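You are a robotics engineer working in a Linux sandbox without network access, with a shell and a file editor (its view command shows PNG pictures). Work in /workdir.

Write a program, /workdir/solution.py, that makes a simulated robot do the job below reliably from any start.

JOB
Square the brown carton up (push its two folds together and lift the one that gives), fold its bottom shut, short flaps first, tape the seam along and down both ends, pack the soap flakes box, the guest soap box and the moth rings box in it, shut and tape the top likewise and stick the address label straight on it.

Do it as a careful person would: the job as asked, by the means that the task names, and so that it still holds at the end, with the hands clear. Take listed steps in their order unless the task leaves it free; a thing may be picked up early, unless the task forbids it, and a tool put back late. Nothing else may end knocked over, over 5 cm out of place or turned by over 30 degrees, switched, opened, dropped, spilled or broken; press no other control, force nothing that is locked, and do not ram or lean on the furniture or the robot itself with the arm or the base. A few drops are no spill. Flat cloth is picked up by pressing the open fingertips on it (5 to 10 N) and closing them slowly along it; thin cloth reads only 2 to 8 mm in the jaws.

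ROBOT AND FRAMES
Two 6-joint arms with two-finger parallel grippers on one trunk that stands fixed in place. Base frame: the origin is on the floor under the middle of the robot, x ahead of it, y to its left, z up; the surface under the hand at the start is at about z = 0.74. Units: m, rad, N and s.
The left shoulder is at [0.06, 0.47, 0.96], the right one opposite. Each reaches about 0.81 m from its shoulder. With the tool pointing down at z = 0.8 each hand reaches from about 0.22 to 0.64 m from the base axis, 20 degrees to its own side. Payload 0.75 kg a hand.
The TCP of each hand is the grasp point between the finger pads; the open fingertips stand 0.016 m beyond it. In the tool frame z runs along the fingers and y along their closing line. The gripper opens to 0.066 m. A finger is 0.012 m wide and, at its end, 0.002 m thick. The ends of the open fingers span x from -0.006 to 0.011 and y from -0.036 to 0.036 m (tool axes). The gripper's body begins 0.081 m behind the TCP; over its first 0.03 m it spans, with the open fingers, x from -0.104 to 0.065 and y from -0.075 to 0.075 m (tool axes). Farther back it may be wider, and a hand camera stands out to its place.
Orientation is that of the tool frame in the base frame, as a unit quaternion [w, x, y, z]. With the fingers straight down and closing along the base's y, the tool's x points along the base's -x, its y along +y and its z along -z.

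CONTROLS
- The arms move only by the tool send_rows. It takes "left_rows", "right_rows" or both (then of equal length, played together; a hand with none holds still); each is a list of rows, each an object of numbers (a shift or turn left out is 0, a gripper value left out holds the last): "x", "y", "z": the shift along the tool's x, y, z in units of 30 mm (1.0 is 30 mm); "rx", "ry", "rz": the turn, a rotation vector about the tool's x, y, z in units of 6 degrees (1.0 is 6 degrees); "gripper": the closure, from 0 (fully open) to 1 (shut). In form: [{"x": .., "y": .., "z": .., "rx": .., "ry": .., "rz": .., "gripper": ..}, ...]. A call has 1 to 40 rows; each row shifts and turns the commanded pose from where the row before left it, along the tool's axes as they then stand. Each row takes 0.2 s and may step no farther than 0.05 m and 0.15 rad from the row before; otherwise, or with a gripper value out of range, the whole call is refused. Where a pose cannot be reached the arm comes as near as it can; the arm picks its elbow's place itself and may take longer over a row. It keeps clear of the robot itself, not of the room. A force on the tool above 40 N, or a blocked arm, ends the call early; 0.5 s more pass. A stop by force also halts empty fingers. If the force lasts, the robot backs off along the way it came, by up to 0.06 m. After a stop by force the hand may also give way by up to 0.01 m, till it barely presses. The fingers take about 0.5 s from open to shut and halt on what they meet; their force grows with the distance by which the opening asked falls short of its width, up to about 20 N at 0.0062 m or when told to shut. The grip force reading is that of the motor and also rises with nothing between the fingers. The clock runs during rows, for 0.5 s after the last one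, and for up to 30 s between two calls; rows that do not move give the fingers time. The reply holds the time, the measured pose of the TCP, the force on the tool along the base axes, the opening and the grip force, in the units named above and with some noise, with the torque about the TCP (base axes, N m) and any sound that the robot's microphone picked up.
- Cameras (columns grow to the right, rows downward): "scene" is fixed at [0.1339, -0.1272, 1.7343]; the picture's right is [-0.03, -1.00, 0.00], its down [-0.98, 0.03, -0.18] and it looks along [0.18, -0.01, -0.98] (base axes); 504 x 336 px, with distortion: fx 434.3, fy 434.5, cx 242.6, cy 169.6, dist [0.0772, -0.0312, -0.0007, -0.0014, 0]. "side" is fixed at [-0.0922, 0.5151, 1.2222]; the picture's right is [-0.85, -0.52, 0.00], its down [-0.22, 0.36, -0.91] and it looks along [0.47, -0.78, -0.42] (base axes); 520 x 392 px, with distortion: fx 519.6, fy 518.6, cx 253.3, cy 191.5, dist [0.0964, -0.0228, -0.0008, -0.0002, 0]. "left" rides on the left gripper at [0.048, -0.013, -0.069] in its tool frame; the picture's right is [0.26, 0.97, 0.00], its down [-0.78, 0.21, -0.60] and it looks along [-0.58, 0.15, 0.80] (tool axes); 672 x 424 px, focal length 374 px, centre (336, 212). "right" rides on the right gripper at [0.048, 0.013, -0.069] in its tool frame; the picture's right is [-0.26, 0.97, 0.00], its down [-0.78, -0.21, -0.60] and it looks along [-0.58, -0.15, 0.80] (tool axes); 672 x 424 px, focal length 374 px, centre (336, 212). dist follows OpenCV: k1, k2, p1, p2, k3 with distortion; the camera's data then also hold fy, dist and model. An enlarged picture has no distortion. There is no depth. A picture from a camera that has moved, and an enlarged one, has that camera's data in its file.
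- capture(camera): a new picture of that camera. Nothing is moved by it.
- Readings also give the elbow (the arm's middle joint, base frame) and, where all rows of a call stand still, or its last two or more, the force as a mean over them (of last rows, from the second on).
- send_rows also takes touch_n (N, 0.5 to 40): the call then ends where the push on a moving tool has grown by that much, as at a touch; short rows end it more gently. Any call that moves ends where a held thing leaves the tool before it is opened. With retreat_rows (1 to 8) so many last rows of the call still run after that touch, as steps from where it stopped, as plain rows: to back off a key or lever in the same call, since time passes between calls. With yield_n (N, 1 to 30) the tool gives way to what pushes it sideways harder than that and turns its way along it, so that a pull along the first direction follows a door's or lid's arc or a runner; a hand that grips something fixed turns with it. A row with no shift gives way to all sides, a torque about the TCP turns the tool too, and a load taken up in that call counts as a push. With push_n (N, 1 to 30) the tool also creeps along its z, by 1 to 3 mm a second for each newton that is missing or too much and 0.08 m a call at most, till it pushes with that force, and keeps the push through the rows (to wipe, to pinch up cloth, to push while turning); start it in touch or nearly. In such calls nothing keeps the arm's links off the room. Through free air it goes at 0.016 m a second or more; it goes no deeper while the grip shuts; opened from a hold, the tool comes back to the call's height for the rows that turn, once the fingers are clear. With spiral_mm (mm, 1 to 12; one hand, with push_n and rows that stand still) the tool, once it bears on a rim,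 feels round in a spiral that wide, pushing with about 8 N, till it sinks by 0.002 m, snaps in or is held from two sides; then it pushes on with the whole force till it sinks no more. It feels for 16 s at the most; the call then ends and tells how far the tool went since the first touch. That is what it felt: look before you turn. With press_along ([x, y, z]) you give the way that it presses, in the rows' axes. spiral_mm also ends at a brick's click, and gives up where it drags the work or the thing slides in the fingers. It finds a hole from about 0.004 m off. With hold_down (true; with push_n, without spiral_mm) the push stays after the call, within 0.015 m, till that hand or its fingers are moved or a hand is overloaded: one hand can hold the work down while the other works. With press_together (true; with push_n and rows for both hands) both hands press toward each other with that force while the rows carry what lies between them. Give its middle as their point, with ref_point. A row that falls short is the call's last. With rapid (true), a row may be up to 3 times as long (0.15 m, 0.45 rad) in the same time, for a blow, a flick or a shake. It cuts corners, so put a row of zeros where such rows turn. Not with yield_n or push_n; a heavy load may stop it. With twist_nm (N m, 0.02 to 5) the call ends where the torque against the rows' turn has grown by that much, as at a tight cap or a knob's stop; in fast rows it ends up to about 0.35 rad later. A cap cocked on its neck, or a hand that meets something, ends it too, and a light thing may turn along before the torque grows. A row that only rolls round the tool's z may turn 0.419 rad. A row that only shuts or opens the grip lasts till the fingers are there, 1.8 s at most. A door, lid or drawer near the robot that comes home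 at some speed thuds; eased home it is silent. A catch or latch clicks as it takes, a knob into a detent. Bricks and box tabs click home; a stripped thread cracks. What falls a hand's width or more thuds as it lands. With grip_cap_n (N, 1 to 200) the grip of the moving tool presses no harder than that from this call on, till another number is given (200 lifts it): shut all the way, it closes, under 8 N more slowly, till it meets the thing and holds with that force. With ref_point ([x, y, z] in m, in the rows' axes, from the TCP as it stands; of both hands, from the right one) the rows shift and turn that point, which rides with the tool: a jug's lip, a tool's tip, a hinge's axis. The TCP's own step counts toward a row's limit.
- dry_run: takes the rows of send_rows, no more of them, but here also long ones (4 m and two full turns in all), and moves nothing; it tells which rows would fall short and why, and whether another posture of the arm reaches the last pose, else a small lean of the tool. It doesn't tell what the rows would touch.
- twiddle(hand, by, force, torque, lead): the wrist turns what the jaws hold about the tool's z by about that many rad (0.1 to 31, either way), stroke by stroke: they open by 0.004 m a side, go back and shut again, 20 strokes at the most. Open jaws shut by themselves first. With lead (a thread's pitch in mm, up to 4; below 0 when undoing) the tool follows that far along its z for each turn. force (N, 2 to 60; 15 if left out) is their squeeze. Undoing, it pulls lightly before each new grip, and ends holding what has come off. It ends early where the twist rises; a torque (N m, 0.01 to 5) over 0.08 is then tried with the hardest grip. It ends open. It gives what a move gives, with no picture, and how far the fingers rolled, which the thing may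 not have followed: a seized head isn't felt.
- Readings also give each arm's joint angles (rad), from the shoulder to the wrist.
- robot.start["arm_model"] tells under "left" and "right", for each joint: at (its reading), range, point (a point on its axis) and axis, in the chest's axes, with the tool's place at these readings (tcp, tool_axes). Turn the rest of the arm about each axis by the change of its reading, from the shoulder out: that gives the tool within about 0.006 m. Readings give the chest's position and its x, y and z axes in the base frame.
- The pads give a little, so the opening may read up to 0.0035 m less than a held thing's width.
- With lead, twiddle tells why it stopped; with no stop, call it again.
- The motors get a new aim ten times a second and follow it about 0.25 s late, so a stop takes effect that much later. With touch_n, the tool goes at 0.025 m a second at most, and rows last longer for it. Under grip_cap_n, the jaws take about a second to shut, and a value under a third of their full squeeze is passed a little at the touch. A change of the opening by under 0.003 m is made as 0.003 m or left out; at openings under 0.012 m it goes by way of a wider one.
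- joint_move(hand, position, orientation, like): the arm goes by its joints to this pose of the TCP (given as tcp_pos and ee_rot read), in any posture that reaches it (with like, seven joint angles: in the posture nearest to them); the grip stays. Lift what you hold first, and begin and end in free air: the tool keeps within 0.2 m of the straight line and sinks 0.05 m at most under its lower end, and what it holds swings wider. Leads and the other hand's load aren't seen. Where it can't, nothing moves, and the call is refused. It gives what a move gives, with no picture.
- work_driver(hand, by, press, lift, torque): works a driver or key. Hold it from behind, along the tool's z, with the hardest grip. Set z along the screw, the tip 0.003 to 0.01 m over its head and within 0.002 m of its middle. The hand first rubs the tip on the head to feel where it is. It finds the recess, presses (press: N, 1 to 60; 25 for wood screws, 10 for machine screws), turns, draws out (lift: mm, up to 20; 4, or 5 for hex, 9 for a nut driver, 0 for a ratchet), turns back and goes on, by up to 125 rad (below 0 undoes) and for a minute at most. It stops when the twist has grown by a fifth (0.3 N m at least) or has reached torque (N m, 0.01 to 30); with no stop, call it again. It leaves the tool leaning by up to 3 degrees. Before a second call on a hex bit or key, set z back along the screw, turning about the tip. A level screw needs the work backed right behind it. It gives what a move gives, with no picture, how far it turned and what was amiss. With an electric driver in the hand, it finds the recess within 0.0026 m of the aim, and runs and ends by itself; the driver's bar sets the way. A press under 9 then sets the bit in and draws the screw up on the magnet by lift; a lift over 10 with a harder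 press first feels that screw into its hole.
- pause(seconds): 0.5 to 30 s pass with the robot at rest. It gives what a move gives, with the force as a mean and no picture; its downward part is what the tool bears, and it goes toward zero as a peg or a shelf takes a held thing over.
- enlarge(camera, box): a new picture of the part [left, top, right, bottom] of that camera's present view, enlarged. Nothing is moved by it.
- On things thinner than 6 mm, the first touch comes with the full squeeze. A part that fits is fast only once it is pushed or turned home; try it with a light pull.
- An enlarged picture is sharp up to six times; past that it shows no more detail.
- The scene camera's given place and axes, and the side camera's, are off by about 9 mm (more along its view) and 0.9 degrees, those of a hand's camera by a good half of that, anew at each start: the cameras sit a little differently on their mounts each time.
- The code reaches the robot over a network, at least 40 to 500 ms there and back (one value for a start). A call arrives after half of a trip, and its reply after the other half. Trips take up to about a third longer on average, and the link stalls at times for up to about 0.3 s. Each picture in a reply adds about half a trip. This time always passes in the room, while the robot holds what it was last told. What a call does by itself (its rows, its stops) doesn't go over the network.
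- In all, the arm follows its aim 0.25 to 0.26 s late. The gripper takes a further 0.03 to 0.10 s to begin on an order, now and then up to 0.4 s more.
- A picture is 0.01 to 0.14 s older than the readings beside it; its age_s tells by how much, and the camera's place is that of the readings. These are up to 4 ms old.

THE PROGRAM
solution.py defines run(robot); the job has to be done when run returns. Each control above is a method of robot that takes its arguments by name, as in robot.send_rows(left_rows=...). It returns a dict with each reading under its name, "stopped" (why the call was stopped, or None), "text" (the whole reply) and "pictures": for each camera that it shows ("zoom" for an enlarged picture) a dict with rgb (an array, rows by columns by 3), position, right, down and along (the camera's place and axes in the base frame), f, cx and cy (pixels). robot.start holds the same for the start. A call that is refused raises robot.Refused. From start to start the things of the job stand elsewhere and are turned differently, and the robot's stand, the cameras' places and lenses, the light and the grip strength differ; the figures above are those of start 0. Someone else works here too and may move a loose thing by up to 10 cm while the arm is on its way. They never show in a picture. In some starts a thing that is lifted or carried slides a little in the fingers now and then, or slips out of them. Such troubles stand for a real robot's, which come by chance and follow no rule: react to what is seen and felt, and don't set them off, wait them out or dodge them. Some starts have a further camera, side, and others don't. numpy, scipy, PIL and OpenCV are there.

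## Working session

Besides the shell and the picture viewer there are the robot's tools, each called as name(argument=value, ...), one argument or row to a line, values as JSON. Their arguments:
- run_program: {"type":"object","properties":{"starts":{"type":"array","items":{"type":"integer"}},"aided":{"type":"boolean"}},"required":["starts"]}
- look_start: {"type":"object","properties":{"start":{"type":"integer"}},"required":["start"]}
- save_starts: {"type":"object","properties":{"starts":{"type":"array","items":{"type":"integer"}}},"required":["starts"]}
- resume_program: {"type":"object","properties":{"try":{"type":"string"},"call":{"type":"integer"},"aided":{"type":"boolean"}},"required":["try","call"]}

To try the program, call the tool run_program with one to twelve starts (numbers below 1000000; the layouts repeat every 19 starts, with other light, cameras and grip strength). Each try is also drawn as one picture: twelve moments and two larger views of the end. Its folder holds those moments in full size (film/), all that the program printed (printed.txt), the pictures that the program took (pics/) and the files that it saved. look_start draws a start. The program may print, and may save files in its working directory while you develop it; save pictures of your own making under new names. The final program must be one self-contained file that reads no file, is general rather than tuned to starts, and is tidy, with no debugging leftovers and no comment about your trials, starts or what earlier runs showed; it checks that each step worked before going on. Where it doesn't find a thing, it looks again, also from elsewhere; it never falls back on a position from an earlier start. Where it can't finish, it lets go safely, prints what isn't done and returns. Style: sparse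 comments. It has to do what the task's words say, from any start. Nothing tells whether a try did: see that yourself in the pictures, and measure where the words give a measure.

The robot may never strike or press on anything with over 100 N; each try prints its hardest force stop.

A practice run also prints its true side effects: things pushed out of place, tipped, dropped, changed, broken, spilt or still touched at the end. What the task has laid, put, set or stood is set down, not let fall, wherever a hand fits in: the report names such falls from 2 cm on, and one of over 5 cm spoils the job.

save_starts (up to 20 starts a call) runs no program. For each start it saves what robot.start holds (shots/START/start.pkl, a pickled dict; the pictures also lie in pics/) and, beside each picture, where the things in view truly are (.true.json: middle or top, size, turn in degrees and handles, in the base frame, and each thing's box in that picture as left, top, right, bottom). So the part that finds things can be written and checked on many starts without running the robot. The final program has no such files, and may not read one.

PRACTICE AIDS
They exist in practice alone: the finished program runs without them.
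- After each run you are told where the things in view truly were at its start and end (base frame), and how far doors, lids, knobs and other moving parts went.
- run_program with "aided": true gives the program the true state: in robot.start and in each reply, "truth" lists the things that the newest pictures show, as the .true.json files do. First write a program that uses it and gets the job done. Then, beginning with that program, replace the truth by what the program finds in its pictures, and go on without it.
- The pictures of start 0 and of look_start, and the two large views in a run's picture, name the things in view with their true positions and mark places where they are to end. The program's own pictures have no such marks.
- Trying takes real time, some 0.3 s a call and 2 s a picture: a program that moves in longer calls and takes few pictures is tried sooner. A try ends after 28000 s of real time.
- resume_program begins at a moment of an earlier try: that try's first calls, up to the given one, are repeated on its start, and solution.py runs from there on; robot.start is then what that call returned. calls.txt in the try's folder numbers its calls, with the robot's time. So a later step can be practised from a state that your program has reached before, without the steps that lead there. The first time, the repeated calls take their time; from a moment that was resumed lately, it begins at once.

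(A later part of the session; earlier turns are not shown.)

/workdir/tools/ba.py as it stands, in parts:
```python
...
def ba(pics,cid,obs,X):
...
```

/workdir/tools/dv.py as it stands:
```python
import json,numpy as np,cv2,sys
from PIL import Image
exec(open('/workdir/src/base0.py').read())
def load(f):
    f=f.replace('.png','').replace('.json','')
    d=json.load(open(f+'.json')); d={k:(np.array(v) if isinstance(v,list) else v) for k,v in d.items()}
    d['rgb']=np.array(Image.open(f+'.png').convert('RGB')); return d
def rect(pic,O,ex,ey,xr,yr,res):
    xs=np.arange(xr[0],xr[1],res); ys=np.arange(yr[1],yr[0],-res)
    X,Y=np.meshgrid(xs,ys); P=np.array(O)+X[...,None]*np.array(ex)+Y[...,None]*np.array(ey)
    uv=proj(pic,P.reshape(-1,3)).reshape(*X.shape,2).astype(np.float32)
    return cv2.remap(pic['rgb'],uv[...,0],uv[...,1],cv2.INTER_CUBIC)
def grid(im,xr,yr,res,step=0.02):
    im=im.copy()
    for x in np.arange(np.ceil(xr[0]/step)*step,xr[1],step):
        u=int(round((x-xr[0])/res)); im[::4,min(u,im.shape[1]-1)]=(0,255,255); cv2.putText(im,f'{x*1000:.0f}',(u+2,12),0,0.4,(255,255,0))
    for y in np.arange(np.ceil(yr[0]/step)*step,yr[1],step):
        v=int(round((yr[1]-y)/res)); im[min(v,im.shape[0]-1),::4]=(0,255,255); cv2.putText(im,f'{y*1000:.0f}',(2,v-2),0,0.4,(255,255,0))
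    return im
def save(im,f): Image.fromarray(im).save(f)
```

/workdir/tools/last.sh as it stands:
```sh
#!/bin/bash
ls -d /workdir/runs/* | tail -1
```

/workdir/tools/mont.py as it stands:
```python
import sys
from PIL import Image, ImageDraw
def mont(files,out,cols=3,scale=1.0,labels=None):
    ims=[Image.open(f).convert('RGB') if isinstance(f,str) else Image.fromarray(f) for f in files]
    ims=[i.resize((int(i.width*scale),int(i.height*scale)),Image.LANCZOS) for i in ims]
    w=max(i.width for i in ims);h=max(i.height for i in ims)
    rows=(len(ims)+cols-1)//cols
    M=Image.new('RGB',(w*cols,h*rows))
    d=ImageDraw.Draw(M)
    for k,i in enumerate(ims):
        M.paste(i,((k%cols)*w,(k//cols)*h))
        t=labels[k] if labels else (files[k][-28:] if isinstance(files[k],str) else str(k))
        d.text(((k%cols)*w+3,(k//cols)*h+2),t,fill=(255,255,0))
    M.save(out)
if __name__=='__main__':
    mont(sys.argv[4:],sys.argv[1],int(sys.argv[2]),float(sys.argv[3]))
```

View /workdir/view/a.png

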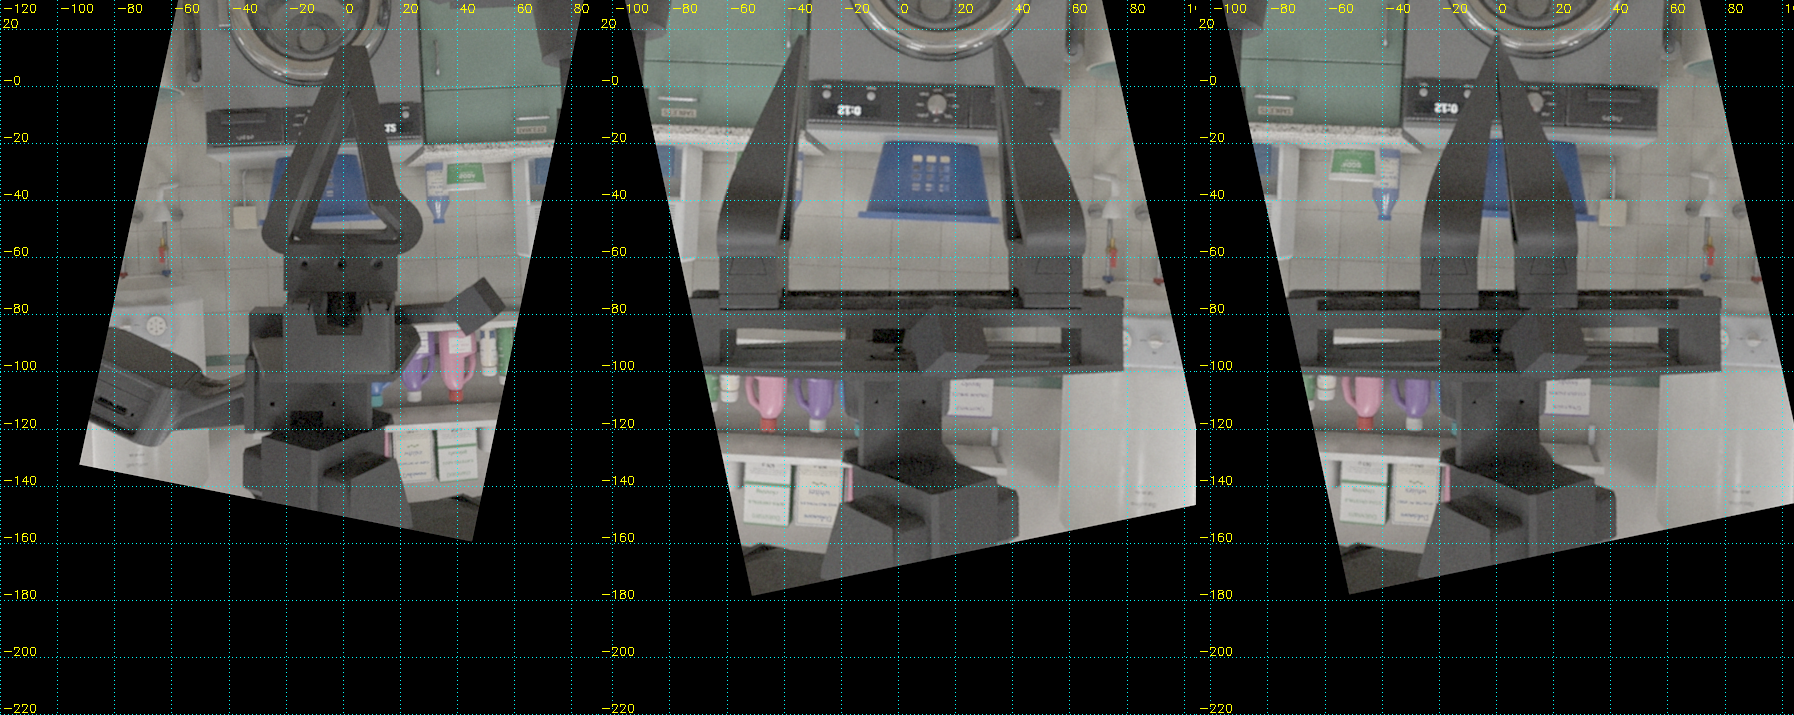

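```bash
cd /workdir
cat > src/lib.py <<'E'
import numpy as np, json, pickle, cv2, math
from scipy.spatial.transform import Rotation as Ro
np.set_printoptions(precision=4,suppress=True,linewidth=160)
A=np.array
def R_of(q): return Ro.from_quat([q[1],q[2],q[3],q[0]]).as_matrix()
def rot(axis,deg):
    a=A(axis,float); return Ro.from_rotvec(a/np.linalg.norm(a)*np.radians(deg)).as_matrix()
def unit(v): v=A(v,float); return v/np.linalg.norm(v)
def frame(z,y):
    z=unit(z); y=A(y,float); y=unit(y-z*(y@z)); return np.column_stack([np.cross(y,z),y,z])
def frame_x(z,x):
    z=unit(z); x=A(x,float); x=unit(x-z*(x@z)); return np.column_stack([x,np.cross(z,x),z])
def sin(d): return math.sin(math.radians(d))
def cos(d): return math.cos(math.radians(d))
DOWN=np.diag([-1.,1,-1]); X,Y,Z=np.eye(3)
SH={'left':A([0.06,0.47,0.96]),'right':A([0.06,-0.47,0.96])}
SG={'left':-1,'right':1}
LO=A([-3.054,-1.815,0.035,-3.054,-1.8326,-3.054]); HI=A([3.054,1.2217,3.1067,3.054,2.199,3.054])
def Rz(a): c,s=math.cos(a),math.sin(a); return A([[c,-s,0],[s,c,0],[0,0,1.]])
def Ry(a): c,s=math.cos(a),math.sin(a); return A([[c,0,s],[0,1.,0],[-s,0,c]])
def q6(q): return A([q[0],q[1],q[3],q[4],q[5],q[6]])
def fk(h,q):
    g=SG[h]; U=Rz(g*q[0])@Ry(q[1]); e=SH[h]+U@[0.06,0,0.3]; B=U@Ry(q[2]); w=e+0.3*B[:,2]
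    R=B@Rz(g*q[3])@Ry(q[4])@Rz(g*q[5]); return w+0.2*R[:,2],R
def ik(h,p,R,flip=False):
    g=SG[h]; w=p-0.2*R[:,2]-SH[h]; a=math.atan2(w[1],w[0]); r=math.hypot(w[0],w[1]); d=math.hypot(r,w[2]); L=math.hypot(.06,.3)
    if d>L+0.3-1e-4 or d<0.03: return None
    q2=math.atan2(r,w[2])-math.acos((L*L+d*d-.09)/(2*L*d))-math.atan2(.06,.3)
    q3=math.pi-math.acos((L*L+.09-d*d)/(2*L*.3))+math.atan2(.06,.3)
    M=(Rz(a)@Ry(q2+q3)).T@R; f=-1 if flip else 1
    q5=f*math.acos(np.clip(M[2,2],-1,1)); q4=math.atan2(f*M[1,2],f*M[0,2]); q7=math.atan2(f*M[2,1],-f*M[2,0])
    return A([g*a,q2,q3,g*q4,q5,g*q7])
def ik_near(h,p,R,q0):
    c=[ik(h,p,R,f) for f in (0,1)]
    if c[0] is None: return None
    c=[q0+(q-q0+np.pi)%(2*np.pi)-np.pi for q in c]
    return min(c,key=lambda q:np.abs(q-q0).sum())
def okq(q,m=0.05): return q is not None and np.all(q>LO+m) and np.all(q<HI-m)
CAM={'left':(A([0.048,-0.013,-0.069]),A([[0.26,0.97,0],[-0.78,0.21,-0.6],[-0.58,0.15,0.8]]).T),
     'right':(A([0.048,0.013,-0.069]),A([[-0.26,0.97,0],[-0.78,-0.21,-0.6],[-0.58,-0.15,0.8]]).T)}
def look(h,eye,at,xhint):
    t,C=CAM[h]; R=frame_x(unit(A(at)-eye),xhint)
    ax=np.cross(unit(C[:,2]),Z); R=R@Ro.from_rotvec(unit(ax)*math.acos(unit(C[:,2])[2])).as_matrix()
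    return A(eye)-R@t,R
def quat(R): x,y,z,w=Ro.from_matrix(R).as_quat(); return [float(w),float(x),float(y),float(z)]
def proj(pic,P):
    P=np.atleast_2d(P)-pic['position']; x=P@pic['right']/(P@pic['along']); y=P@pic['down']/(P@pic['along'])
    if 'dist' in pic:
        k1,k2,p1,p2,k3=pic['dist']; r2=x*x+y*y; g=1+k1*r2+k2*r2*r2
        x,y=x*g+2*p1*x*y+p2*(r2+2*x*x),y*g+p1*(r2+2*y*y)+2*p2*x*y
    return np.column_stack([pic['cx']+pic['f']*x,pic['cy']+pic.get('fy',pic['f'])*y])
def lerp(a,b,n):
    w=Ro.from_matrix(a[1].T@b[1]).as_rotvec()
    return [(a[0]+(b[0]-a[0])*k/n,a[1]@Ro.from_rotvec(w*k/n).as_matrix()) for k in range(1,n+1)]
def tip(P,R,y=0): return A(P,float)-R@[0.003,y,0.016],R
class Bot:
    def __init__(s,robot,cal):
        s.r=robot; s.last=robot.start; s.truth={}; s.cal={h:A(v) for h,v in cal.items()}
        s.note(s.last)
        if 'left_tcp_pos' not in s.last: s.note(robot.pause(seconds=0.5))
        s.cmd={}; s.goal={}; s.qg={}; s.bias={}; s.log=[]
        for h in SH: s.sync(h)
    def sync(s,h):
        s.cmd[h]=s.read(h); s.goal[h]=s.pose(h); s.qg[h]=s.q(h); s.bias[h]=np.zeros(3)
    def note(s,r):
        if 'left_tcp_pos' in r: s.last=r
        for t in r.get('truth',[]) or []: s.truth[t['name']]=t
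        return r
    def read(s,h): return A(s.last[h+'_tcp_pos']),R_of(s.last[h+'_ee_rot'])
    def q(s,h):
        q0=q6(s.last[h+'_joint angles']); q=ik_near(h,*s.read(h),q0)
        return (q if q is not None and np.abs(q-q0).max()<0.03 else q0)+s.cal[h][:6]
    def pose(s,h): return fk(h,s.q(h))
    def force(s,h): return A(s.last[h+'_wrist_force'])
    def play(s,paths,grips={},**kw):
        n=max(len(p) for p in paths.values())
        paths={h:list(p)+[p[-1]]*(n-len(p)) for h,p in paths.items()}
        for i in range(0,n,40):
            a={}
            for h,path in paths.items():
                rows=[]
                for P,Q in path[i:i+40]:
                    q=ik_near(h,P+s.bias[h],Q,s.qg[h])
                    if not okq(q,0): raise RuntimeError(f'unreachable {h} {P} {q}')
                    s.qg[h]=q; p,R=fk(h,q-s.cal[h][:6]); p0,R0=s.cmd[h]
                    row=dict(zip(('x','y','z','rx','ry','rz'),map(float,[*R0.T@(p-p0)/0.03,*np.degrees(Ro.from_matrix(R0.T@R).as_rotvec())/6])))
                    if h in grips: row['gripper']=float(grips[h])
                    rows.append(row); s.cmd[h]=(p,R); s.goal[h]=(P,Q)
                a[h+'_rows']=rows
            r=s.note(s.r.send_rows(**a,**kw))
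            extra=[l for l in r['text'].split('\n') if not l.startswith(('left','right','chest','clock'))]
            if extra: print('TEXT',extra)
            if r['stopped']:
                print('STOP',r['stopped'])
                for h in paths: s.sync(h)
                break
        return r
    def move(s,step=0.04,turn=0.13,grips={},kw={},**goals):
        n=1
        for h,(p,R) in goals.items():
            p0,R0=s.goal[h]
            n=max(n,math.ceil(np.linalg.norm(p-p0)/step),math.ceil(Ro.from_matrix(R0.T@R).magnitude()/turn))
        return s.play({h:lerp(s.goal[h],(A(p,float),R),n) for h,(p,R) in goals.items()},grips,**kw)
    def by(s,h,d,**kw): return s.move(**{h:(s.goal[h][0]+d,s.goal[h][1])},**kw)
    def grip(s,h,g,**kw): return s.play({h:[s.goal[h]]},{h:g},**kw)
    def jmove(s,**goals):
        qs={}
        for h,g in goals.items():
            if len(g)==6: q=A(g)
            else:
                q=ik(h,*g)
                if not okq(q,0): raise RuntimeError(f'unreachable {h} {g[0]} {q}')
            qs[h]=q; s.bias[h]=np.zeros(3)
        n=1
        while True:
            paths={h:[fk(h,s.qg[h]+(q-s.qg[h])*k/n) for k in range(n+1)] for h,q in qs.items()}
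            if all(np.linalg.norm(a[0]-b[0])<0.036 and Ro.from_matrix(a[1].T@b[1]).magnitude()<0.12 for p in paths.values() for a,b in zip(p,p[1:])): break
            n+=1
        return s.play({h:p[1:] for h,p in paths.items()})
    def settle(s,*hs,n=3,tol=0.0012):
        for k in range(n):
            e={h:s.goal[h][0]-s.pose(h)[0] for h in hs}
            if all(np.linalg.norm(v)<tol for v in e.values()): break
            for h in hs: s.bias[h]=s.bias[h]+e[h]
            s.play({h:[s.goal[h]] for h in hs})
    def rep(s,h,tag=''):
        p,R=s.pose(h); c,C=s.goal[h]
        print(f"{tag} {h[0]} t={s.last['clock']} p={p.round(3)} e={((p-c)*1000).round(0)} r={np.degrees(Ro.from_matrix(R@C.T).as_rotvec()).round(1)} F={s.force(h)} w={s.last[h+'_width']} g={s.last[h+'_grasp_force']}")
    def cap(s,c): return s.note(s.r.capture(camera=c))['pictures'][c]
    def zoom(s,c,box):
        W,H={'scene':(504,336),'side':(520,392)}.get(c,(672,424))
        box=A(box,float); box[[0,2]]+=max(0,-box[0])-max(0,box[2]-W); box[[1,3]]+=max(0,-box[1])-max(0,box[3]-H)
        return s.note(s.r.enlarge(camera=c,box=[int(b) for b in box]))['pictures']['zoom']
    def zat(s,c,P,r):
        if not hasattr(s,'cams'): s.cams={}
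        if c not in s.cams: s.cams[c]=s.cap(c)
        pic=s.cams[c]; u,v=proj(pic,P)[0]; k=min(160,r*pic['f']/np.linalg.norm(P-pic['position']))
        return s.zoom(c,[u-1.4*k,v-k,u+1.4*k,v+k])
def st(b,tag='',cams=('scene',),at=None,r=0.2):
    T={}
    for c in cams:
        if at is not None and c in('scene','side'): b.zat(c,A(at),r)
        else: b.cap(c)
    for t in b.note(b.r.pause(seconds=0.5))['truth']: T[t['name']]=t
    c=T.get('brown carton') or {}
    i=T.get('brown carton inside') or {}
    print(tag,'| C',c.get('centre'),c.get('yaw'),c.get('tilt'),'| in',i.get('top'),i.get('yaw'),'|',' '.join(f"{''.join(w[:2] for w in n.split()[2:4])}={t['now']:.0f}" for n,t in sorted(T.items()) if 'now' in t))
    return T
def cframe(b):
    t=b.truth['brown carton inside']; Q=rot(Z,t['yaw']); O=A(t['top'])+Q@[0,0.042,0]; O[2]=0.74
    return O,Q
E
cat > tools/mk.sh <<'E'
#!/bin/bash
# mk.sh start file
cd /workdir; (cat src/lib.py; python3 -c "import json;print('CAL=',json.load(open('cal_dev.json'))['$1'])"; shift; cat "$@") > solution.py
E
chmod +x tools/mk.sh
cat > src/e2.py <<'E'
def gun(b,tag):
    b.cap('right'); b.cap('side'); g=b.truth['red tape gun']; p,R=b.pose('right')
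    print(tag,g['centre'],g['yaw'],g['tilt'],'in tool: c',(R.T@(A(g['centre'])-p)*1000).round(0),'h',(R.T@(A(g['handles'][0])-p)*1000).round(0))
def run(robot):
    b=Bot(robot,CAL)
    G=A([0.376,-0.464,0.769]); Q=rot(Z,2)
    R=frame_x(-Z,Q[:,0]*-1); p=G+Q@[-0.052,-0.0175,-0.006]
    b.jmove(right=(p+0.15*Z,R)); b.move(right=(p+0.06*Z,R)); b.settle('right'); b.rep('right'); 
    b.move(right=(p,R),step=0.02); b.settle('right'); b.rep('right'); gun(b,'down')
    b.grip('right',1); b.rep('right'); gun(b,'gripped')
    b.by('right',0.05*Z,step=0.01); b.rep('right'); gun(b,'lift')
    b.by('right',0.1*Z,step=0.02); b.rep('right'); gun(b,'lift')
    b.note(robot.pause(seconds=3)); b.rep('right'); gun(b,'wait')
E
tools/mk.sh 6 src/e2.py
```

```text
(no output)
```

run_program(
  starts=[6],
  aided=true,
)

```text
start 6: the program ran to its end; ended at 21 s after 23 calls; force stops 0; side effects: parcel gun is still touched; picture: runs/009_start6/film.png
truly, at the start (base frame, m): brown carton middle [0.375, -0.055, 0.742], turned -94.0 degrees; soap flakes box middle [0.381, 0.119, 0.77], turned -148.0 degrees; brown carton inside top [0.333, -0.052, 0.818], turned -94.0 degrees; guest soap box middle [0.365, 0.24, 0.76], turned 172.0 degrees; moth rings box middle [0.243, 0.165, 0.771], turned -102.0 degrees; address label middle [0.513, 0.165, 0.815], turned -86.0 degrees; brown carton left wall middle [0.377, -0.025, 0.748], turned to 2.0 degrees (shut 90.0, open 0.0); brown carton left bottom flap middle [0.295, -0.02, 0.748], turned to 0.0 degrees (shut 90.0, open 0.0); brown carton front bottom flap middle [0.289, -0.05, 0.742], turned to 0.0 degrees (shut 90.0, open 0.0); brown carton back wall middle [0.366, -0.205, 0.751], turned to 178.0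 degrees (shut 90.0, open 0.0); brown carton left top flap middle [0.46, -0.031, 0.748], turned to 0.0 degrees (shut 90.0, open 0.0); brown carton back bottom flap middle [0.279, -0.199, 0.751], turned to 0.0 degrees (shut 90.0, open 0.0); brown carton front top flap middle [0.462, -0.061, 0.742], turned to 0.0 degrees (shut 90.0, open 0.0); brown carton right wall middle [0.364, -0.235, 0.744], turned to 2.0 degrees (shut 90.0, open 0.0); brown carton back top flap middle [0.452, -0.211, 0.751], turned to 0.0 degrees (shut 90.0, open 0.0); brown carton right bottom flap middle [0.281, -0.229, 0.744], turned to -0.0 degrees (shut 90.0, open 0.0)
truly, at the end (base frame, m): brown carton middle [0.375, -0.055, 0.742], turned -94.0 degrees; soap flakes box middle [0.381, 0.119, 0.77], turned -148.0 degrees; brown carton inside top [0.333, -0.052, 0.818], turned -94.0 degrees; guest soap box middle [0.365, 0.24, 0.76], turned 172.0 degrees; moth rings box middle [0.243, 0.165, 0.771], turned -102.0 degrees; address label middle [0.513, 0.165, 0.815], turned -86.0 degrees; red tape gun middle [0.373, -0.467, 0.872], turned 3.0 degrees; brown carton right wall middle [0.364, -0.235, 0.744], turned to 2.0 degrees (shut 90.0, open 0.0); brown carton right bottom flap middle [0.281, -0.229, 0.744], turned to -0.0 degrees (shut 90.0, open 0.0); brown carton right top flap middle [0.446, -0.24, 0.744], turned to -0.0 degrees (shut 90.0, open 0.0); brown carton back wall middle [0.366, -0.205, 0.751], turned to 178.0 degrees (shut 90.0, open 0.0); brown carton back bottom flap middle [0.279, -0.199, 0.751], turned to 0.0 degrees (shut 90.0, open 0.0); brown carton back top flap middle [0.452, -0.211, 0.751], turned to 0.0 degrees (shut 90.0, open 0.0); brown carton left bottom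 flap middle [0.295, -0.02, 0.748], turned to 0.0 degrees (shut 90.0, open 0.0); label feeder middle [0.538, 0.167, 0.777], turned -86.0 degrees; brown carton left wall middle [0.377, -0.025, 0.748], turned to 2.0 degrees (shut 90.0, open 0.0)
truly, parts that move: brown carton left wall turns from 90 (shut) to 0 (open) degrees: 2 at the start, 2 to 2 on the way, 2 at the end; brown carton left bottom flap turns from 90 (shut) to 0 (open) degrees: 0 at the start, 0 to 0 on the way, 0 at the end; brown carton front bottom flap turns from 90 (shut) to 0 (open) degrees: 0 at the start, 0 to 0 on the way, 0 at the end; brown carton back wall turns from 90 (shut) to 0 (open) degrees: 178 at the start, 178 to 178 on the way, 178 at the end; brown carton left top flap turns from 90 (shut) to 0 (open) degrees: 0 at the start, 0 to 0 on the way, 0 at the end; brown carton back bottom flap turns from 90 (shut) to 0 (open) degrees: 0 at the start, 0 to 0 on the way, 0 at the end; brown carton front top flap turns from 90 (shut) to 0 (open) degrees: 0 at the start, 0 to 0 on the way, 0 at the end; brown carton right wall turns from 90 (shut) to 0 (open) degrees: 2 at the start, 2 to 2 on the way, 2 at the end
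 r t=7.1 p=[ 0.324 -0.484  0.821] e=[-1. -1. -2.] r=[ 1.  -0.4 -0.1] F=[0.6 0.8 0.9] w=0.066 g=0.0
 r t=10.8 p=[ 0.322 -0.483  0.762] e=[-3.  1. -1.] r=[1.1 0.2 0. ] F=[-4.1 -0.8  0.7] w=0.066 g=0.1
down [0.376, -0.464, 0.769] 2.0 0 in tool: c [-55.  17.  -7.] h [38. -1. -7.]
 r t=12.4 p=[ 0.323 -0.482  0.762] e=[-2.  1. -1.] r=[ 1.2  0.2 -0.1] F=[-5.9 -0.5 -0.6] w=0.0216 g=31.7
gripped [0.377, -0.464, 0.769] 2.0 0 in tool: c [-55.  17.  -7.] h [39. -1. -7.]
 r t=14.8 p=[ 0.316 -0.483  0.803] e=[ -8.   0. -10.] r=[1.4 1.8 0.3] F=[-1.3  0.3 -9.2] w=0.0216 g=31.6
lift [0.372, -0.465, 0.799] 2.0 12 in tool: c [-56.  16.   3.] h [ 35.  -1. -14.]
 r t=16.7 p=[ 0.32  -0.485  0.9  ] e=[ -5.  -1. -13.] r=[ 1.5  2.1 -0. ] F=[-0.4  0.9 -9.4] w=0.0216 g=31.7
lift [0.372, -0.466, 0.871] 3.0 39 in tool: c [-54.  16.  28.] h [ 22.  -2. -28.]
 r t=20.9 p=[ 0.321 -0.485  0.902] e=[ -4.  -2. -11.] r=[ 1.6  1.8 -0. ] F=[ 0.5  0.4 -8.7] w=0.0216 g=32.2
wait [0.373, -0.467, 0.872] 3.0 38 in tool: c [-54.  15.  29.] h [ 22.  -2. -27.]
```

```bash
cd /workdir; cat > src/e2.py <<'E'
def gun(b,tag,pic=True):
    p,R=b.pose('right')
    if pic: b.zat('side',p+R[:,2]*0.1,0.2)
    g=b.truth.get('red tape gun')
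    if g is None: b.cap('right'); g=b.truth['red tape gun']
    print(tag,g['centre'],g['yaw'],g['tilt'],'in tool: c',(R.T@(A(g['centre'])-p)*1000).round(0),'h',(R.T@(A(g['handles'][0])-p)*1000).round(0))
def run(robot):
    b=Bot(robot,CAL)
    G=A([0.376,-0.464,0.769]); Q=rot(Z,2)
    R=frame_x(-Z,Q[:,0]*-1); p=G+Q@[-0.088,-0.0175,0.008]
    b.jmove(right=(p+0.15*Z,R),left=(A([0.3,0.3,1.05]),DOWN)); b.move(right=(p+0.06*Z,R)); b.settle('right'); b.rep('right'); 
    b.move(right=(p,R),step=0.02); b.settle('right'); b.rep('right'); 
    b.grip('right',1); b.rep('right'); gun(b,'gripped')
    def arc(a): return p+Q[:,0]*0.235*(1-cos(a))+Z*(0.235*sin(a)-0.029*(1-cos(a))),R
    for a0,a1 in ((0,30),(30,60),(60,85)):
        b.play({'right':[arc(a) for a in np.linspace(a0,a1,7)[1:]]}); b.rep('right'); gun(b,f'arc{a1}')
    b.by('right',0.08*Z,step=0.02); b.rep('right'); gun(b,'lift'); b.cap('right')
    b.note(robot.pause(seconds=2)); b.rep('right'); gun(b,'wait')
    p=b.goal['right'][0]
    for a in (20,45,-20,0):
        b.move(right=(p,rot(X,a)@R)); b.rep('right'); gun(b,f'tilt{a}')
    b.cap('right'); b.cap('scene')
E
tools/mk.sh 6 src/e2.py; cat > tools/show.sh <<'E'
#!/bin/bash
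# show.sh cols scale [pattern] [rundir]
cd /workdir; R=${4:-$(tools/last.sh)}; python3 tools/mont.py view/a.png $1 $2 $(ls $R/pics/*.png | grep -v /000_ | grep -E "${3:-.}")
E
chmod +x tools/show.sh
```

```text
(no output)
```

run_program(
  starts=[6],
  aided=true,
)

```text
start 6: the program ran to its end; ended at 29 s after 31 calls; force stops 0; side effects: parcel gun is still touched; picture: runs/010_start6/film.png
truly, at the start (base frame, m): brown carton middle [0.375, -0.055, 0.742], turned -94.0 degrees; soap flakes box middle [0.381, 0.119, 0.77], turned -148.0 degrees; brown carton inside top [0.333, -0.052, 0.818], turned -94.0 degrees; guest soap box middle [0.365, 0.24, 0.76], turned 172.0 degrees; moth rings box middle [0.243, 0.165, 0.771], turned -102.0 degrees; address label middle [0.513, 0.165, 0.815], turned -86.0 degrees; brown carton left wall middle [0.377, -0.025, 0.748], turned to 2.0 degrees (shut 90.0, open 0.0); brown carton left bottom flap middle [0.295, -0.02, 0.748], turned to 0.0 degrees (shut 90.0, open 0.0); brown carton front bottom flap middle [0.289, -0.05, 0.742], turned to 0.0 degrees (shut 90.0, open 0.0); brown carton back wall middle [0.366, -0.205, 0.751], turned to 178.0 degrees (shut 90.0, open 0.0); brown carton left top flap middle [0.46, -0.031, 0.748], turned to 0.0 degrees (shut 90.0, open 0.0); brown carton back bottom flap middle [0.279, -0.199, 0.751], turned to 0.0 degrees (shut 90.0, open 0.0); brown carton front top flap middle [0.462, -0.061, 0.742], turned to 0.0 degrees (shut 90.0, open 0.0); brown carton right wall middle [0.364, -0.235, 0.744], turned to 2.0 degrees (shut 90.0, open 0.0); brown carton back top flap middle [0.452, -0.211, 0.751], turned to 0.0 degrees (shut 90.0, open 0.0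); brown carton right bottom flap middle [0.281, -0.229, 0.744], turned to -0.0 degrees (shut 90.0, open 0.0)
truly, at the end (base frame, m): brown carton middle [0.375, -0.055, 0.742], turned -94.0 degrees; soap flakes box middle [0.381, 0.119, 0.77], turned -148.0 degrees; brown carton inside top [0.333, -0.052, 0.818], turned -94.0 degrees; guest soap box middle [0.365, 0.24, 0.76], turned 172.0 degrees; moth rings box middle [0.243, 0.165, 0.771], turned -102.0 degrees; address label middle [0.513, 0.165, 0.815], turned -86.0 degrees; red tape gun middle [0.554, -0.463, 0.959], turned 3.0 degrees; label feeder middle [0.538, 0.167, 0.777], turned -86.0 degrees; brown carton right top flap middle [0.446, -0.24, 0.744], turned to -0.0 degrees (shut 90.0, open 0.0); brown carton back top flap middle [0.452, -0.211, 0.751], turned to 0.0 degrees (shut 90.0, open 0.0); brown carton right wall middle [0.364, -0.235, 0.744], turned to 2.0 degrees (shut 90.0, open 0.0); brown carton back wall middle [0.366, -0.205, 0.751], turned to 178.0 degrees (shut 90.0, open 0.0); carton leaflet middle [0.684, -0.146, 0.873], turned -88.0 degrees; brown carton left bottom flap middle [0.295, -0.02, 0.748], turned to 0.0 degrees (shut 90.0, open 0.0); brown carton right bottom flap middle [0.281, -0.229, 0.744], turned to -0.0 degrees (shut 90.0, open 0.0); brown carton left wall middle [0.377, -0.025, 0.748], turned to 2.0 degrees (shut 90.0, open 0.0)
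truly, parts that move: brown carton left wall turns from 90 (shut) to 0 (open) degrees: 2 at the start, 2 to 2 on the way, 2 at the end; brown carton left bottom flap turns from 90 (shut) to 0 (open) degrees: 0 at the start, 0 to 0 on the way, 0 at the end; brown carton front bottom flap turns from 90 (shut) to 0 (open) degrees: 0 at the start, 0 to 0 on the way, 0 at the end; brown carton back wall turns from 90 (shut) to 0 (open) degrees: 178 at the start, 178 to 178 on the way, 178 at the end; brown carton left top flap turns from 90 (shut) to 0 (open) degrees: 0 at the start, 0 to 0 on the way, 0 at the end; brown carton back bottom flap turns from 90 (shut) to 0 (open) degrees: 0 at the start, 0 to 0 on the way, 0 at the end; brown carton front top flap turns from 90 (shut) to 0 (open) degrees: 0 at the start, 0 to 0 on the way, 0 at the end; brown carton right wall turns from 90 (shut) to 0 (open) degrees: 2 at the start, 2 to 2 on the way, 2 at the end
 r t=7.4 p=[ 0.286 -0.485  0.835] e=[-3.  0. -2.] r=[1.1 0.3 0.1] F=[ 2.3  0.7 -2.7] w=0.066 g=0.0
 r t=9.5 p=[ 0.288 -0.485  0.777] e=[-0. -1. -0.] r=[ 1.1 -1.1  0.2] F=[ 2.4 -1.4  4. ] w=0.066 g=0.1
 r t=10.7 p=[ 0.287 -0.485  0.776] e=[-2. -1. -1.] r=[ 1.1 -0.8  0.1] F=[ 2.  -0.2  2.2] w=0.0216 g=31.7
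gripped [0.376, -0.465, 0.769] 2.0 0 in tool: c [-90.  17.   9.] h [ 3. -1.  7.]
 r t=12.9 p=[ 0.306 -0.485  0.877] e=[-14.  -2. -14.] r=[ 1.5  2.1 -0.1] F=[-0.3 -1.5 -9.8] w=0.0218 g=31.9
arc30 [0.389, -0.466, 0.831] 2.0 26 in tool: c [-85.  15.  43.] h [ 1. -1.  6.]
 r t=14.9 p=[ 0.394 -0.485  0.958] e=[-12.  -4.  -8.] r=[1.2 0.8 0.3] F=[-8.1  0.1 -6.9] w=0.0216 g=32.2
arc60 [0.454, -0.465, 0.879] 4.0 50 in tool: c [-62.  16.  79.] h [-1. -1.  7.]
 r t=16.9 p=[ 0.492 -0.482  0.976] e=[-11.  -5.  -9.] r=[1.1 1.  0.3] F=[-9.  -0.6 -7. ] w=0.0216 g=31.9
arc85 [0.552, -0.462, 0.896] 3.0 51 in tool: c [-62.  16.  79.] h [-2. -1.  7.]
 r t=18.6 p=[ 0.496 -0.482  1.05 ] e=[ -7.  -5. -15.] r=[1.2 1.5 0.5] F=[-7.5  0.9 -8.9] w=0.0216 g=31.7
lift [0.554, -0.462, 0.971] 4.0 51 in tool: c [-61.  15.  77.] h [-1. -2.  7.]
 r t=21.7 p=[ 0.496 -0.482  1.052] e=[ -7.  -5. -13.] r=[1.2 1.4 0.5] F=[-6.4  0.5 -8. ] w=0.0216 g=32.2
wait [0.555, -0.462, 0.972] 4.0 51 in tool: c [-62.  16.  79.] h [-1. -1.  8.]
 r t=23.1 p=[ 0.496 -0.484  1.058] e=[-7. -7. -7.] r=[ 0.2  1.  -0.5] F=[-8.   0.1 -6.4] w=0.0216 g=32.3
tilt20 [0.556, -0.441, 0.989] 24.0 53 in tool: c [-62.  15.  78.] h [-1. -1.  7.]
 r t=24.7 p=[ 0.497 -0.485  1.059] e=[-6. -8. -5.] r=[-0.2  0.7 -0.9] F=[ 2.   0.1 -2.5] w=0.0216 g=31.6
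tilt45 [0.558, -0.418, 1.015] 41.0 63 in tool: c [-61.  16.  79.] h [-1. -2.  6.]
 r t=27.3 p=[ 0.501 -0.48   1.049] e=[ -2.  -3. -16.] r=[1.9 2.1 0.5] F=[ 8.7  1.5 -0.7] w=0.0216 g=32.5
tilt-20 [0.558, -0.489, 0.965] -20.0 56 in tool: c [-61.  14.  80.] h [-2. -1.  8.]
 r t=28.7 p=[ 0.498 -0.482  1.041] e=[ -5.  -5. -24.] r=[ 0.9  3.1 -0.1] F=[-0.8  0.4 -8.6] w=0.0216 g=32.1
tilt0 [0.554, -0.463, 0.959] 3.0 54 in tool: c [-61.  16.  79.] h [-1. -1.  7.]
```

```bash
cd /workdir; tools/show.sh 4 0.7; head -c 1200 $(tools/last.sh)/printed.txt
```

```text
 r t=7.4 p=[ 0.286 -0.485  0.835] e=[-3.  0. -2.] r=[1.1 0.3 0.1] F=[ 2.3  0.7 -2.7] w=0.066 g=0.0
 r t=9.5 p=[ 0.288 -0.485  0.777] e=[-0. -1. -0.] r=[ 1.1 -1.1  0.2] F=[ 2.4 -1.4  4. ] w=0.066 g=0.1
 r t=10.7 p=[ 0.287 -0.485  0.776] e=[-2. -1. -1.] r=[ 1.1 -0.8  0.1] F=[ 2.  -0.2  2.2] w=0.0216 g=31.7
gripped [0.376, -0.465, 0.769] 2.0 0 in tool: c [-90.  17.   9.] h [ 3. -1.  7.]
 r t=12.9 p=[ 0.306 -0.485  0.877] e=[-14.  -2. -14.] r=[ 1.5  2.1 -0.1] F=[-0.3 -1.5 -9.8] w=0.0218 g=31.9
arc30 [0.389, -0.466, 0.831] 2.0 26 in tool: c [-85.  15.  43.] h [ 1. -1.  6.]
 r t=14.9 p=[ 0.394 -0.485  0.958] e=[-12.  -4.  -8.] r=[1.2 0.8 0.3] F=[-8.1  0.1 -6.9] w=0.0216 g=32.2
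arc60 [0.454, -0.465, 0.879] 4.0 50 in tool: c [-62.  16.  79.] h [-1. -1.  7.]
 r t=16.9 p=[ 0.492 -0.482  0.976] e=[-11.  -5.  -9.] r=[1.1 1.  0.3] F=[-9.  -0.6 -7. ] w=0.0216 g=31.9
arc85 [0.552, -0.462, 0.896] 3.0 51 in tool: c [-62.  16.  79.] h [-2. -1.  7.]
 r t=18.6 p=[ 0.496 -0.482  1.05 ] e=[ -7.  -5. -15.] r=[1.2 1.5 0.5] F=[-7.5  0.9 -8.9] w=0.0216 g=31.7
lift [0.554, -0.462, 0.971] 4.0 51 in tool: c [-61.  15.  77.] h [-1. -2.  7.]
 r t=21.7 p=[ 0.496 -0.482  1.052] e=[ -7.  -5. -13.] r=[1.2 1.4 0.5] F
```

View /workdir/view/a.png

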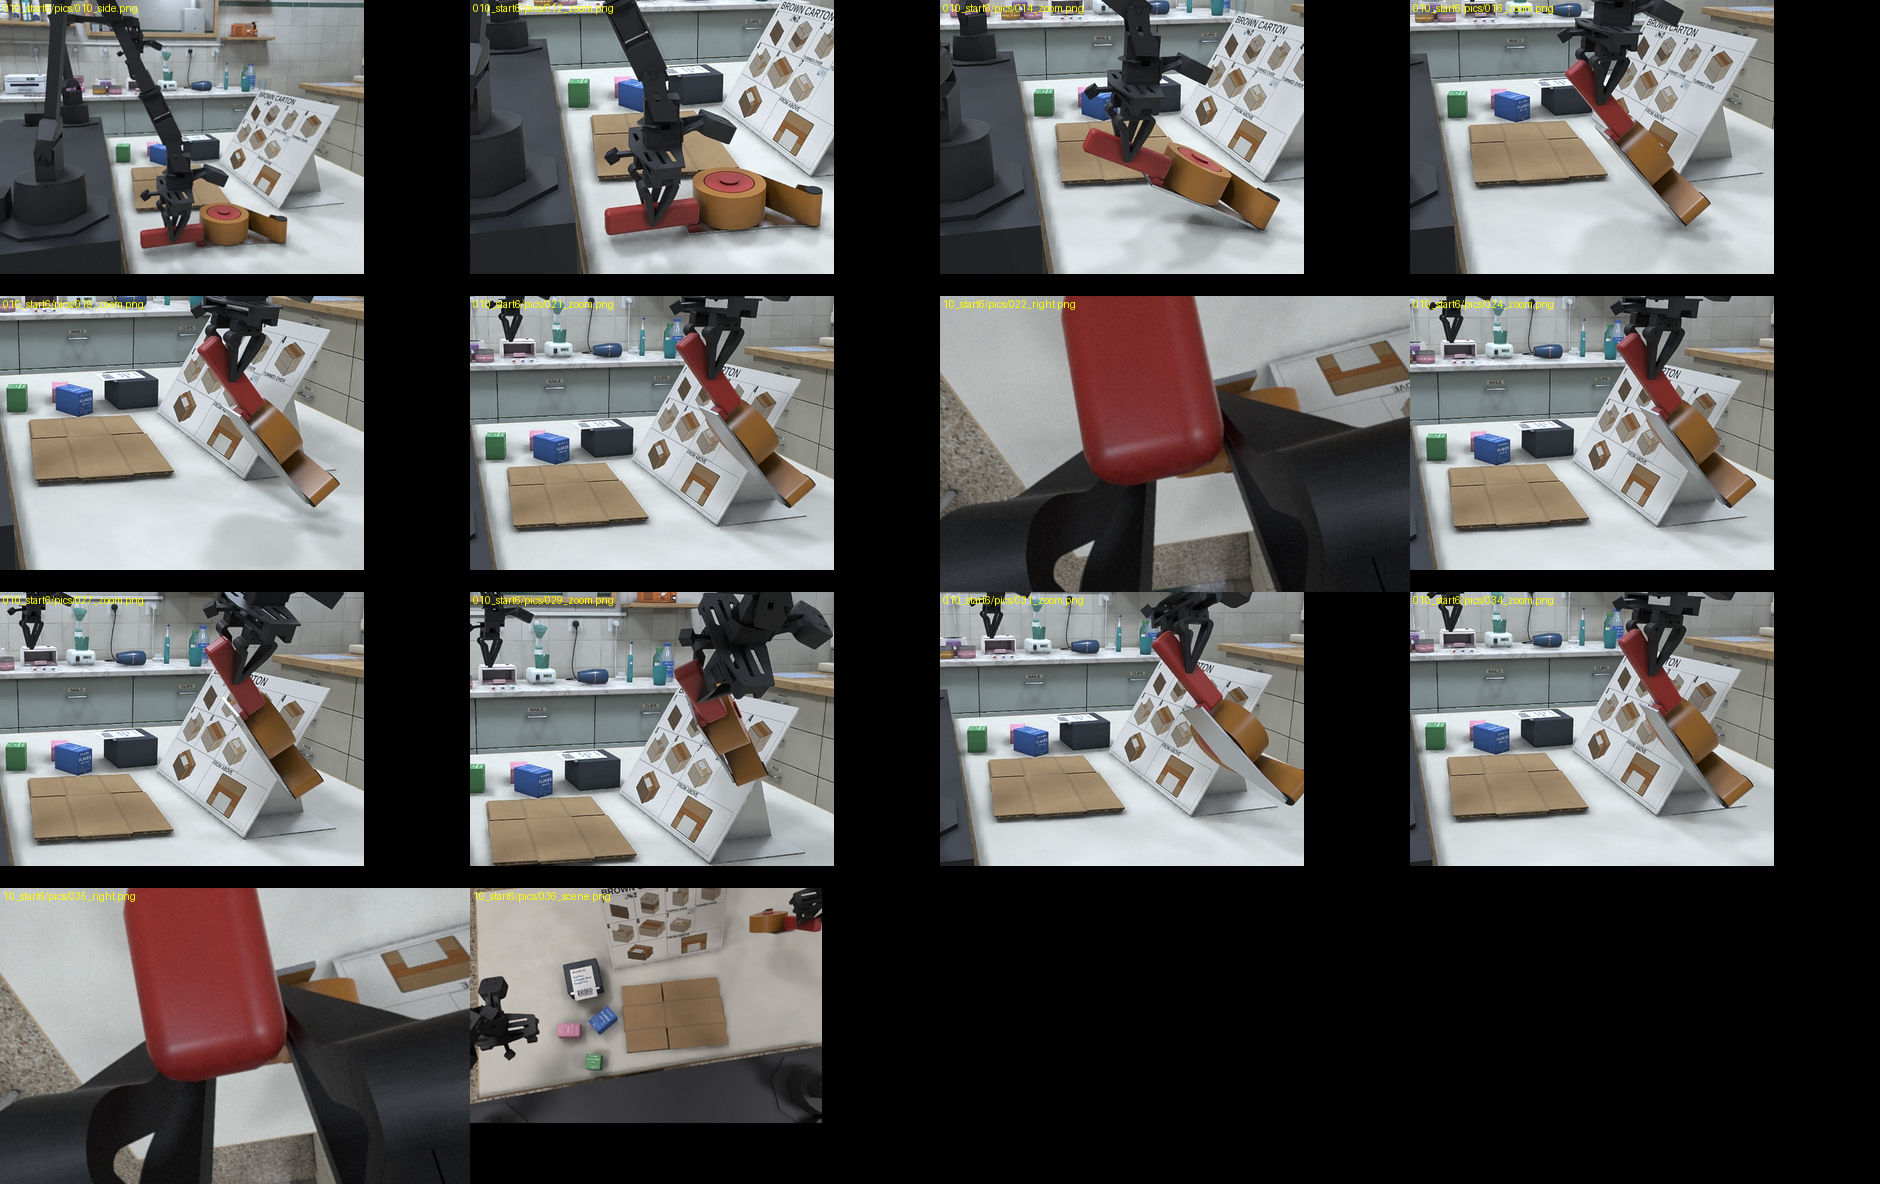

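```bash
cd /workdir; cat > src/e2.py <<'E'
def gun(b,tag,pic=True):
    p,R=b.pose('right')
    if pic: b.zat('side',p+R[:,2]*0.15,0.16)
    g=b.truth.get('red tape gun')
    if g is None: b.cap('right'); g=b.truth['red tape gun']
    c=R.T@(A(g['centre'])-p)*1000; h=R.T@(A(g['handles'][0])-p)*1000; d=c-h
    print(tag,g['centre'],g['yaw'],g['tilt'],'in tool: c',c.round(0),'h',h.round(0),'swing',round(math.degrees(math.atan2(-d[0],d[2])),1),'inplane',round(math.degrees(math.atan2(d[1],math.hypot(d[0],d[2])))-10.6,1))
    return math.degrees(math.atan2(-d[0],d[2]))
def run(robot):
    b=Bot(robot,CAL)
    G=A([0.376,-0.464,0.769]); Q=rot(Z,2)
    R=frame_x(-Z,Q[:,0]*-1); p=G+Q@[-0.088,-0.0175,0.008]
    b.jmove(right=(p+0.15*Z,R),left=(A([0.3,0.3,1.05]),DOWN)); b.move(right=(p+0.06*Z,R)); b.settle('right') 
    b.move(right=(p,R),step=0.02); b.settle('right')
    b.grip('right',1)
    def arc(a): return p+Q[:,0]*0.235*(1-cos(a))+Z*(0.235*sin(a)-0.029*(1-cos(a))),R
    b.play({'right':[arc(a) for a in np.linspace(0,80,14)[1:]]})
    p=A([0.47,-0.48,1.02]); a=0
    for k in range(3):
        a+=gun(b,'align')
        b.move(right=(p,rot(Y,-a)@DOWN),turn=0.06)
    gun(b,'aligned')
    b.move(right=(A([0.38,-0.45,1.06]),DOWN)); gun(b,'vertical'); b.cap('right')
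    pe,Re=look('left',A([0.3,0.0,0.95]),A([0.38,-0.45,0.76]),(0,0,1))
    ROL=A([0,-0.035,0.007+0.229])
    def at(P,phi): R=rot(X,phi)@DOWN; return A(P)-R@ROL,R
    b.move(right=at([0.4,-0.36,0.80],35)); b.settle('right'); b.rep('right'); gun(b,'tilted')
    b.move(right=at([0.4,-0.36,0.7525],35),step=0.01); b.rep('right'); gun(b,'touch')
    b.move(right=at([0.4,-0.36,0.744],35),step=0.01); b.rep('right'); gun(b,'press')
    for y in (-0.39,-0.44,-0.5):
        b.move(right=at([0.4,y,0.744],35),step=0.01); b.rep('right'); gun(b,'drag')
    b.zat('scene',A([0.4,-0.43,0.74]),0.12)
    for phi in (15,0,-15,-30):
        b.move(right=at([0.4,-0.5,0.746],phi),step=0.02,turn=0.06); b.rep('right'); gun(b,f'phi{phi}')
    for z in (0.765,0.79,0.82):
        b.move(right=at([0.4,-0.5-(z-0.746),z],-30),step=0.01); b.rep('right'); gun(b,f'lift{z}')
    b.zat('scene',A([0.4,-0.43,0.74]),0.12)
E
tools/mk.sh 6 src/e2.py
```

```text
(no output)
```

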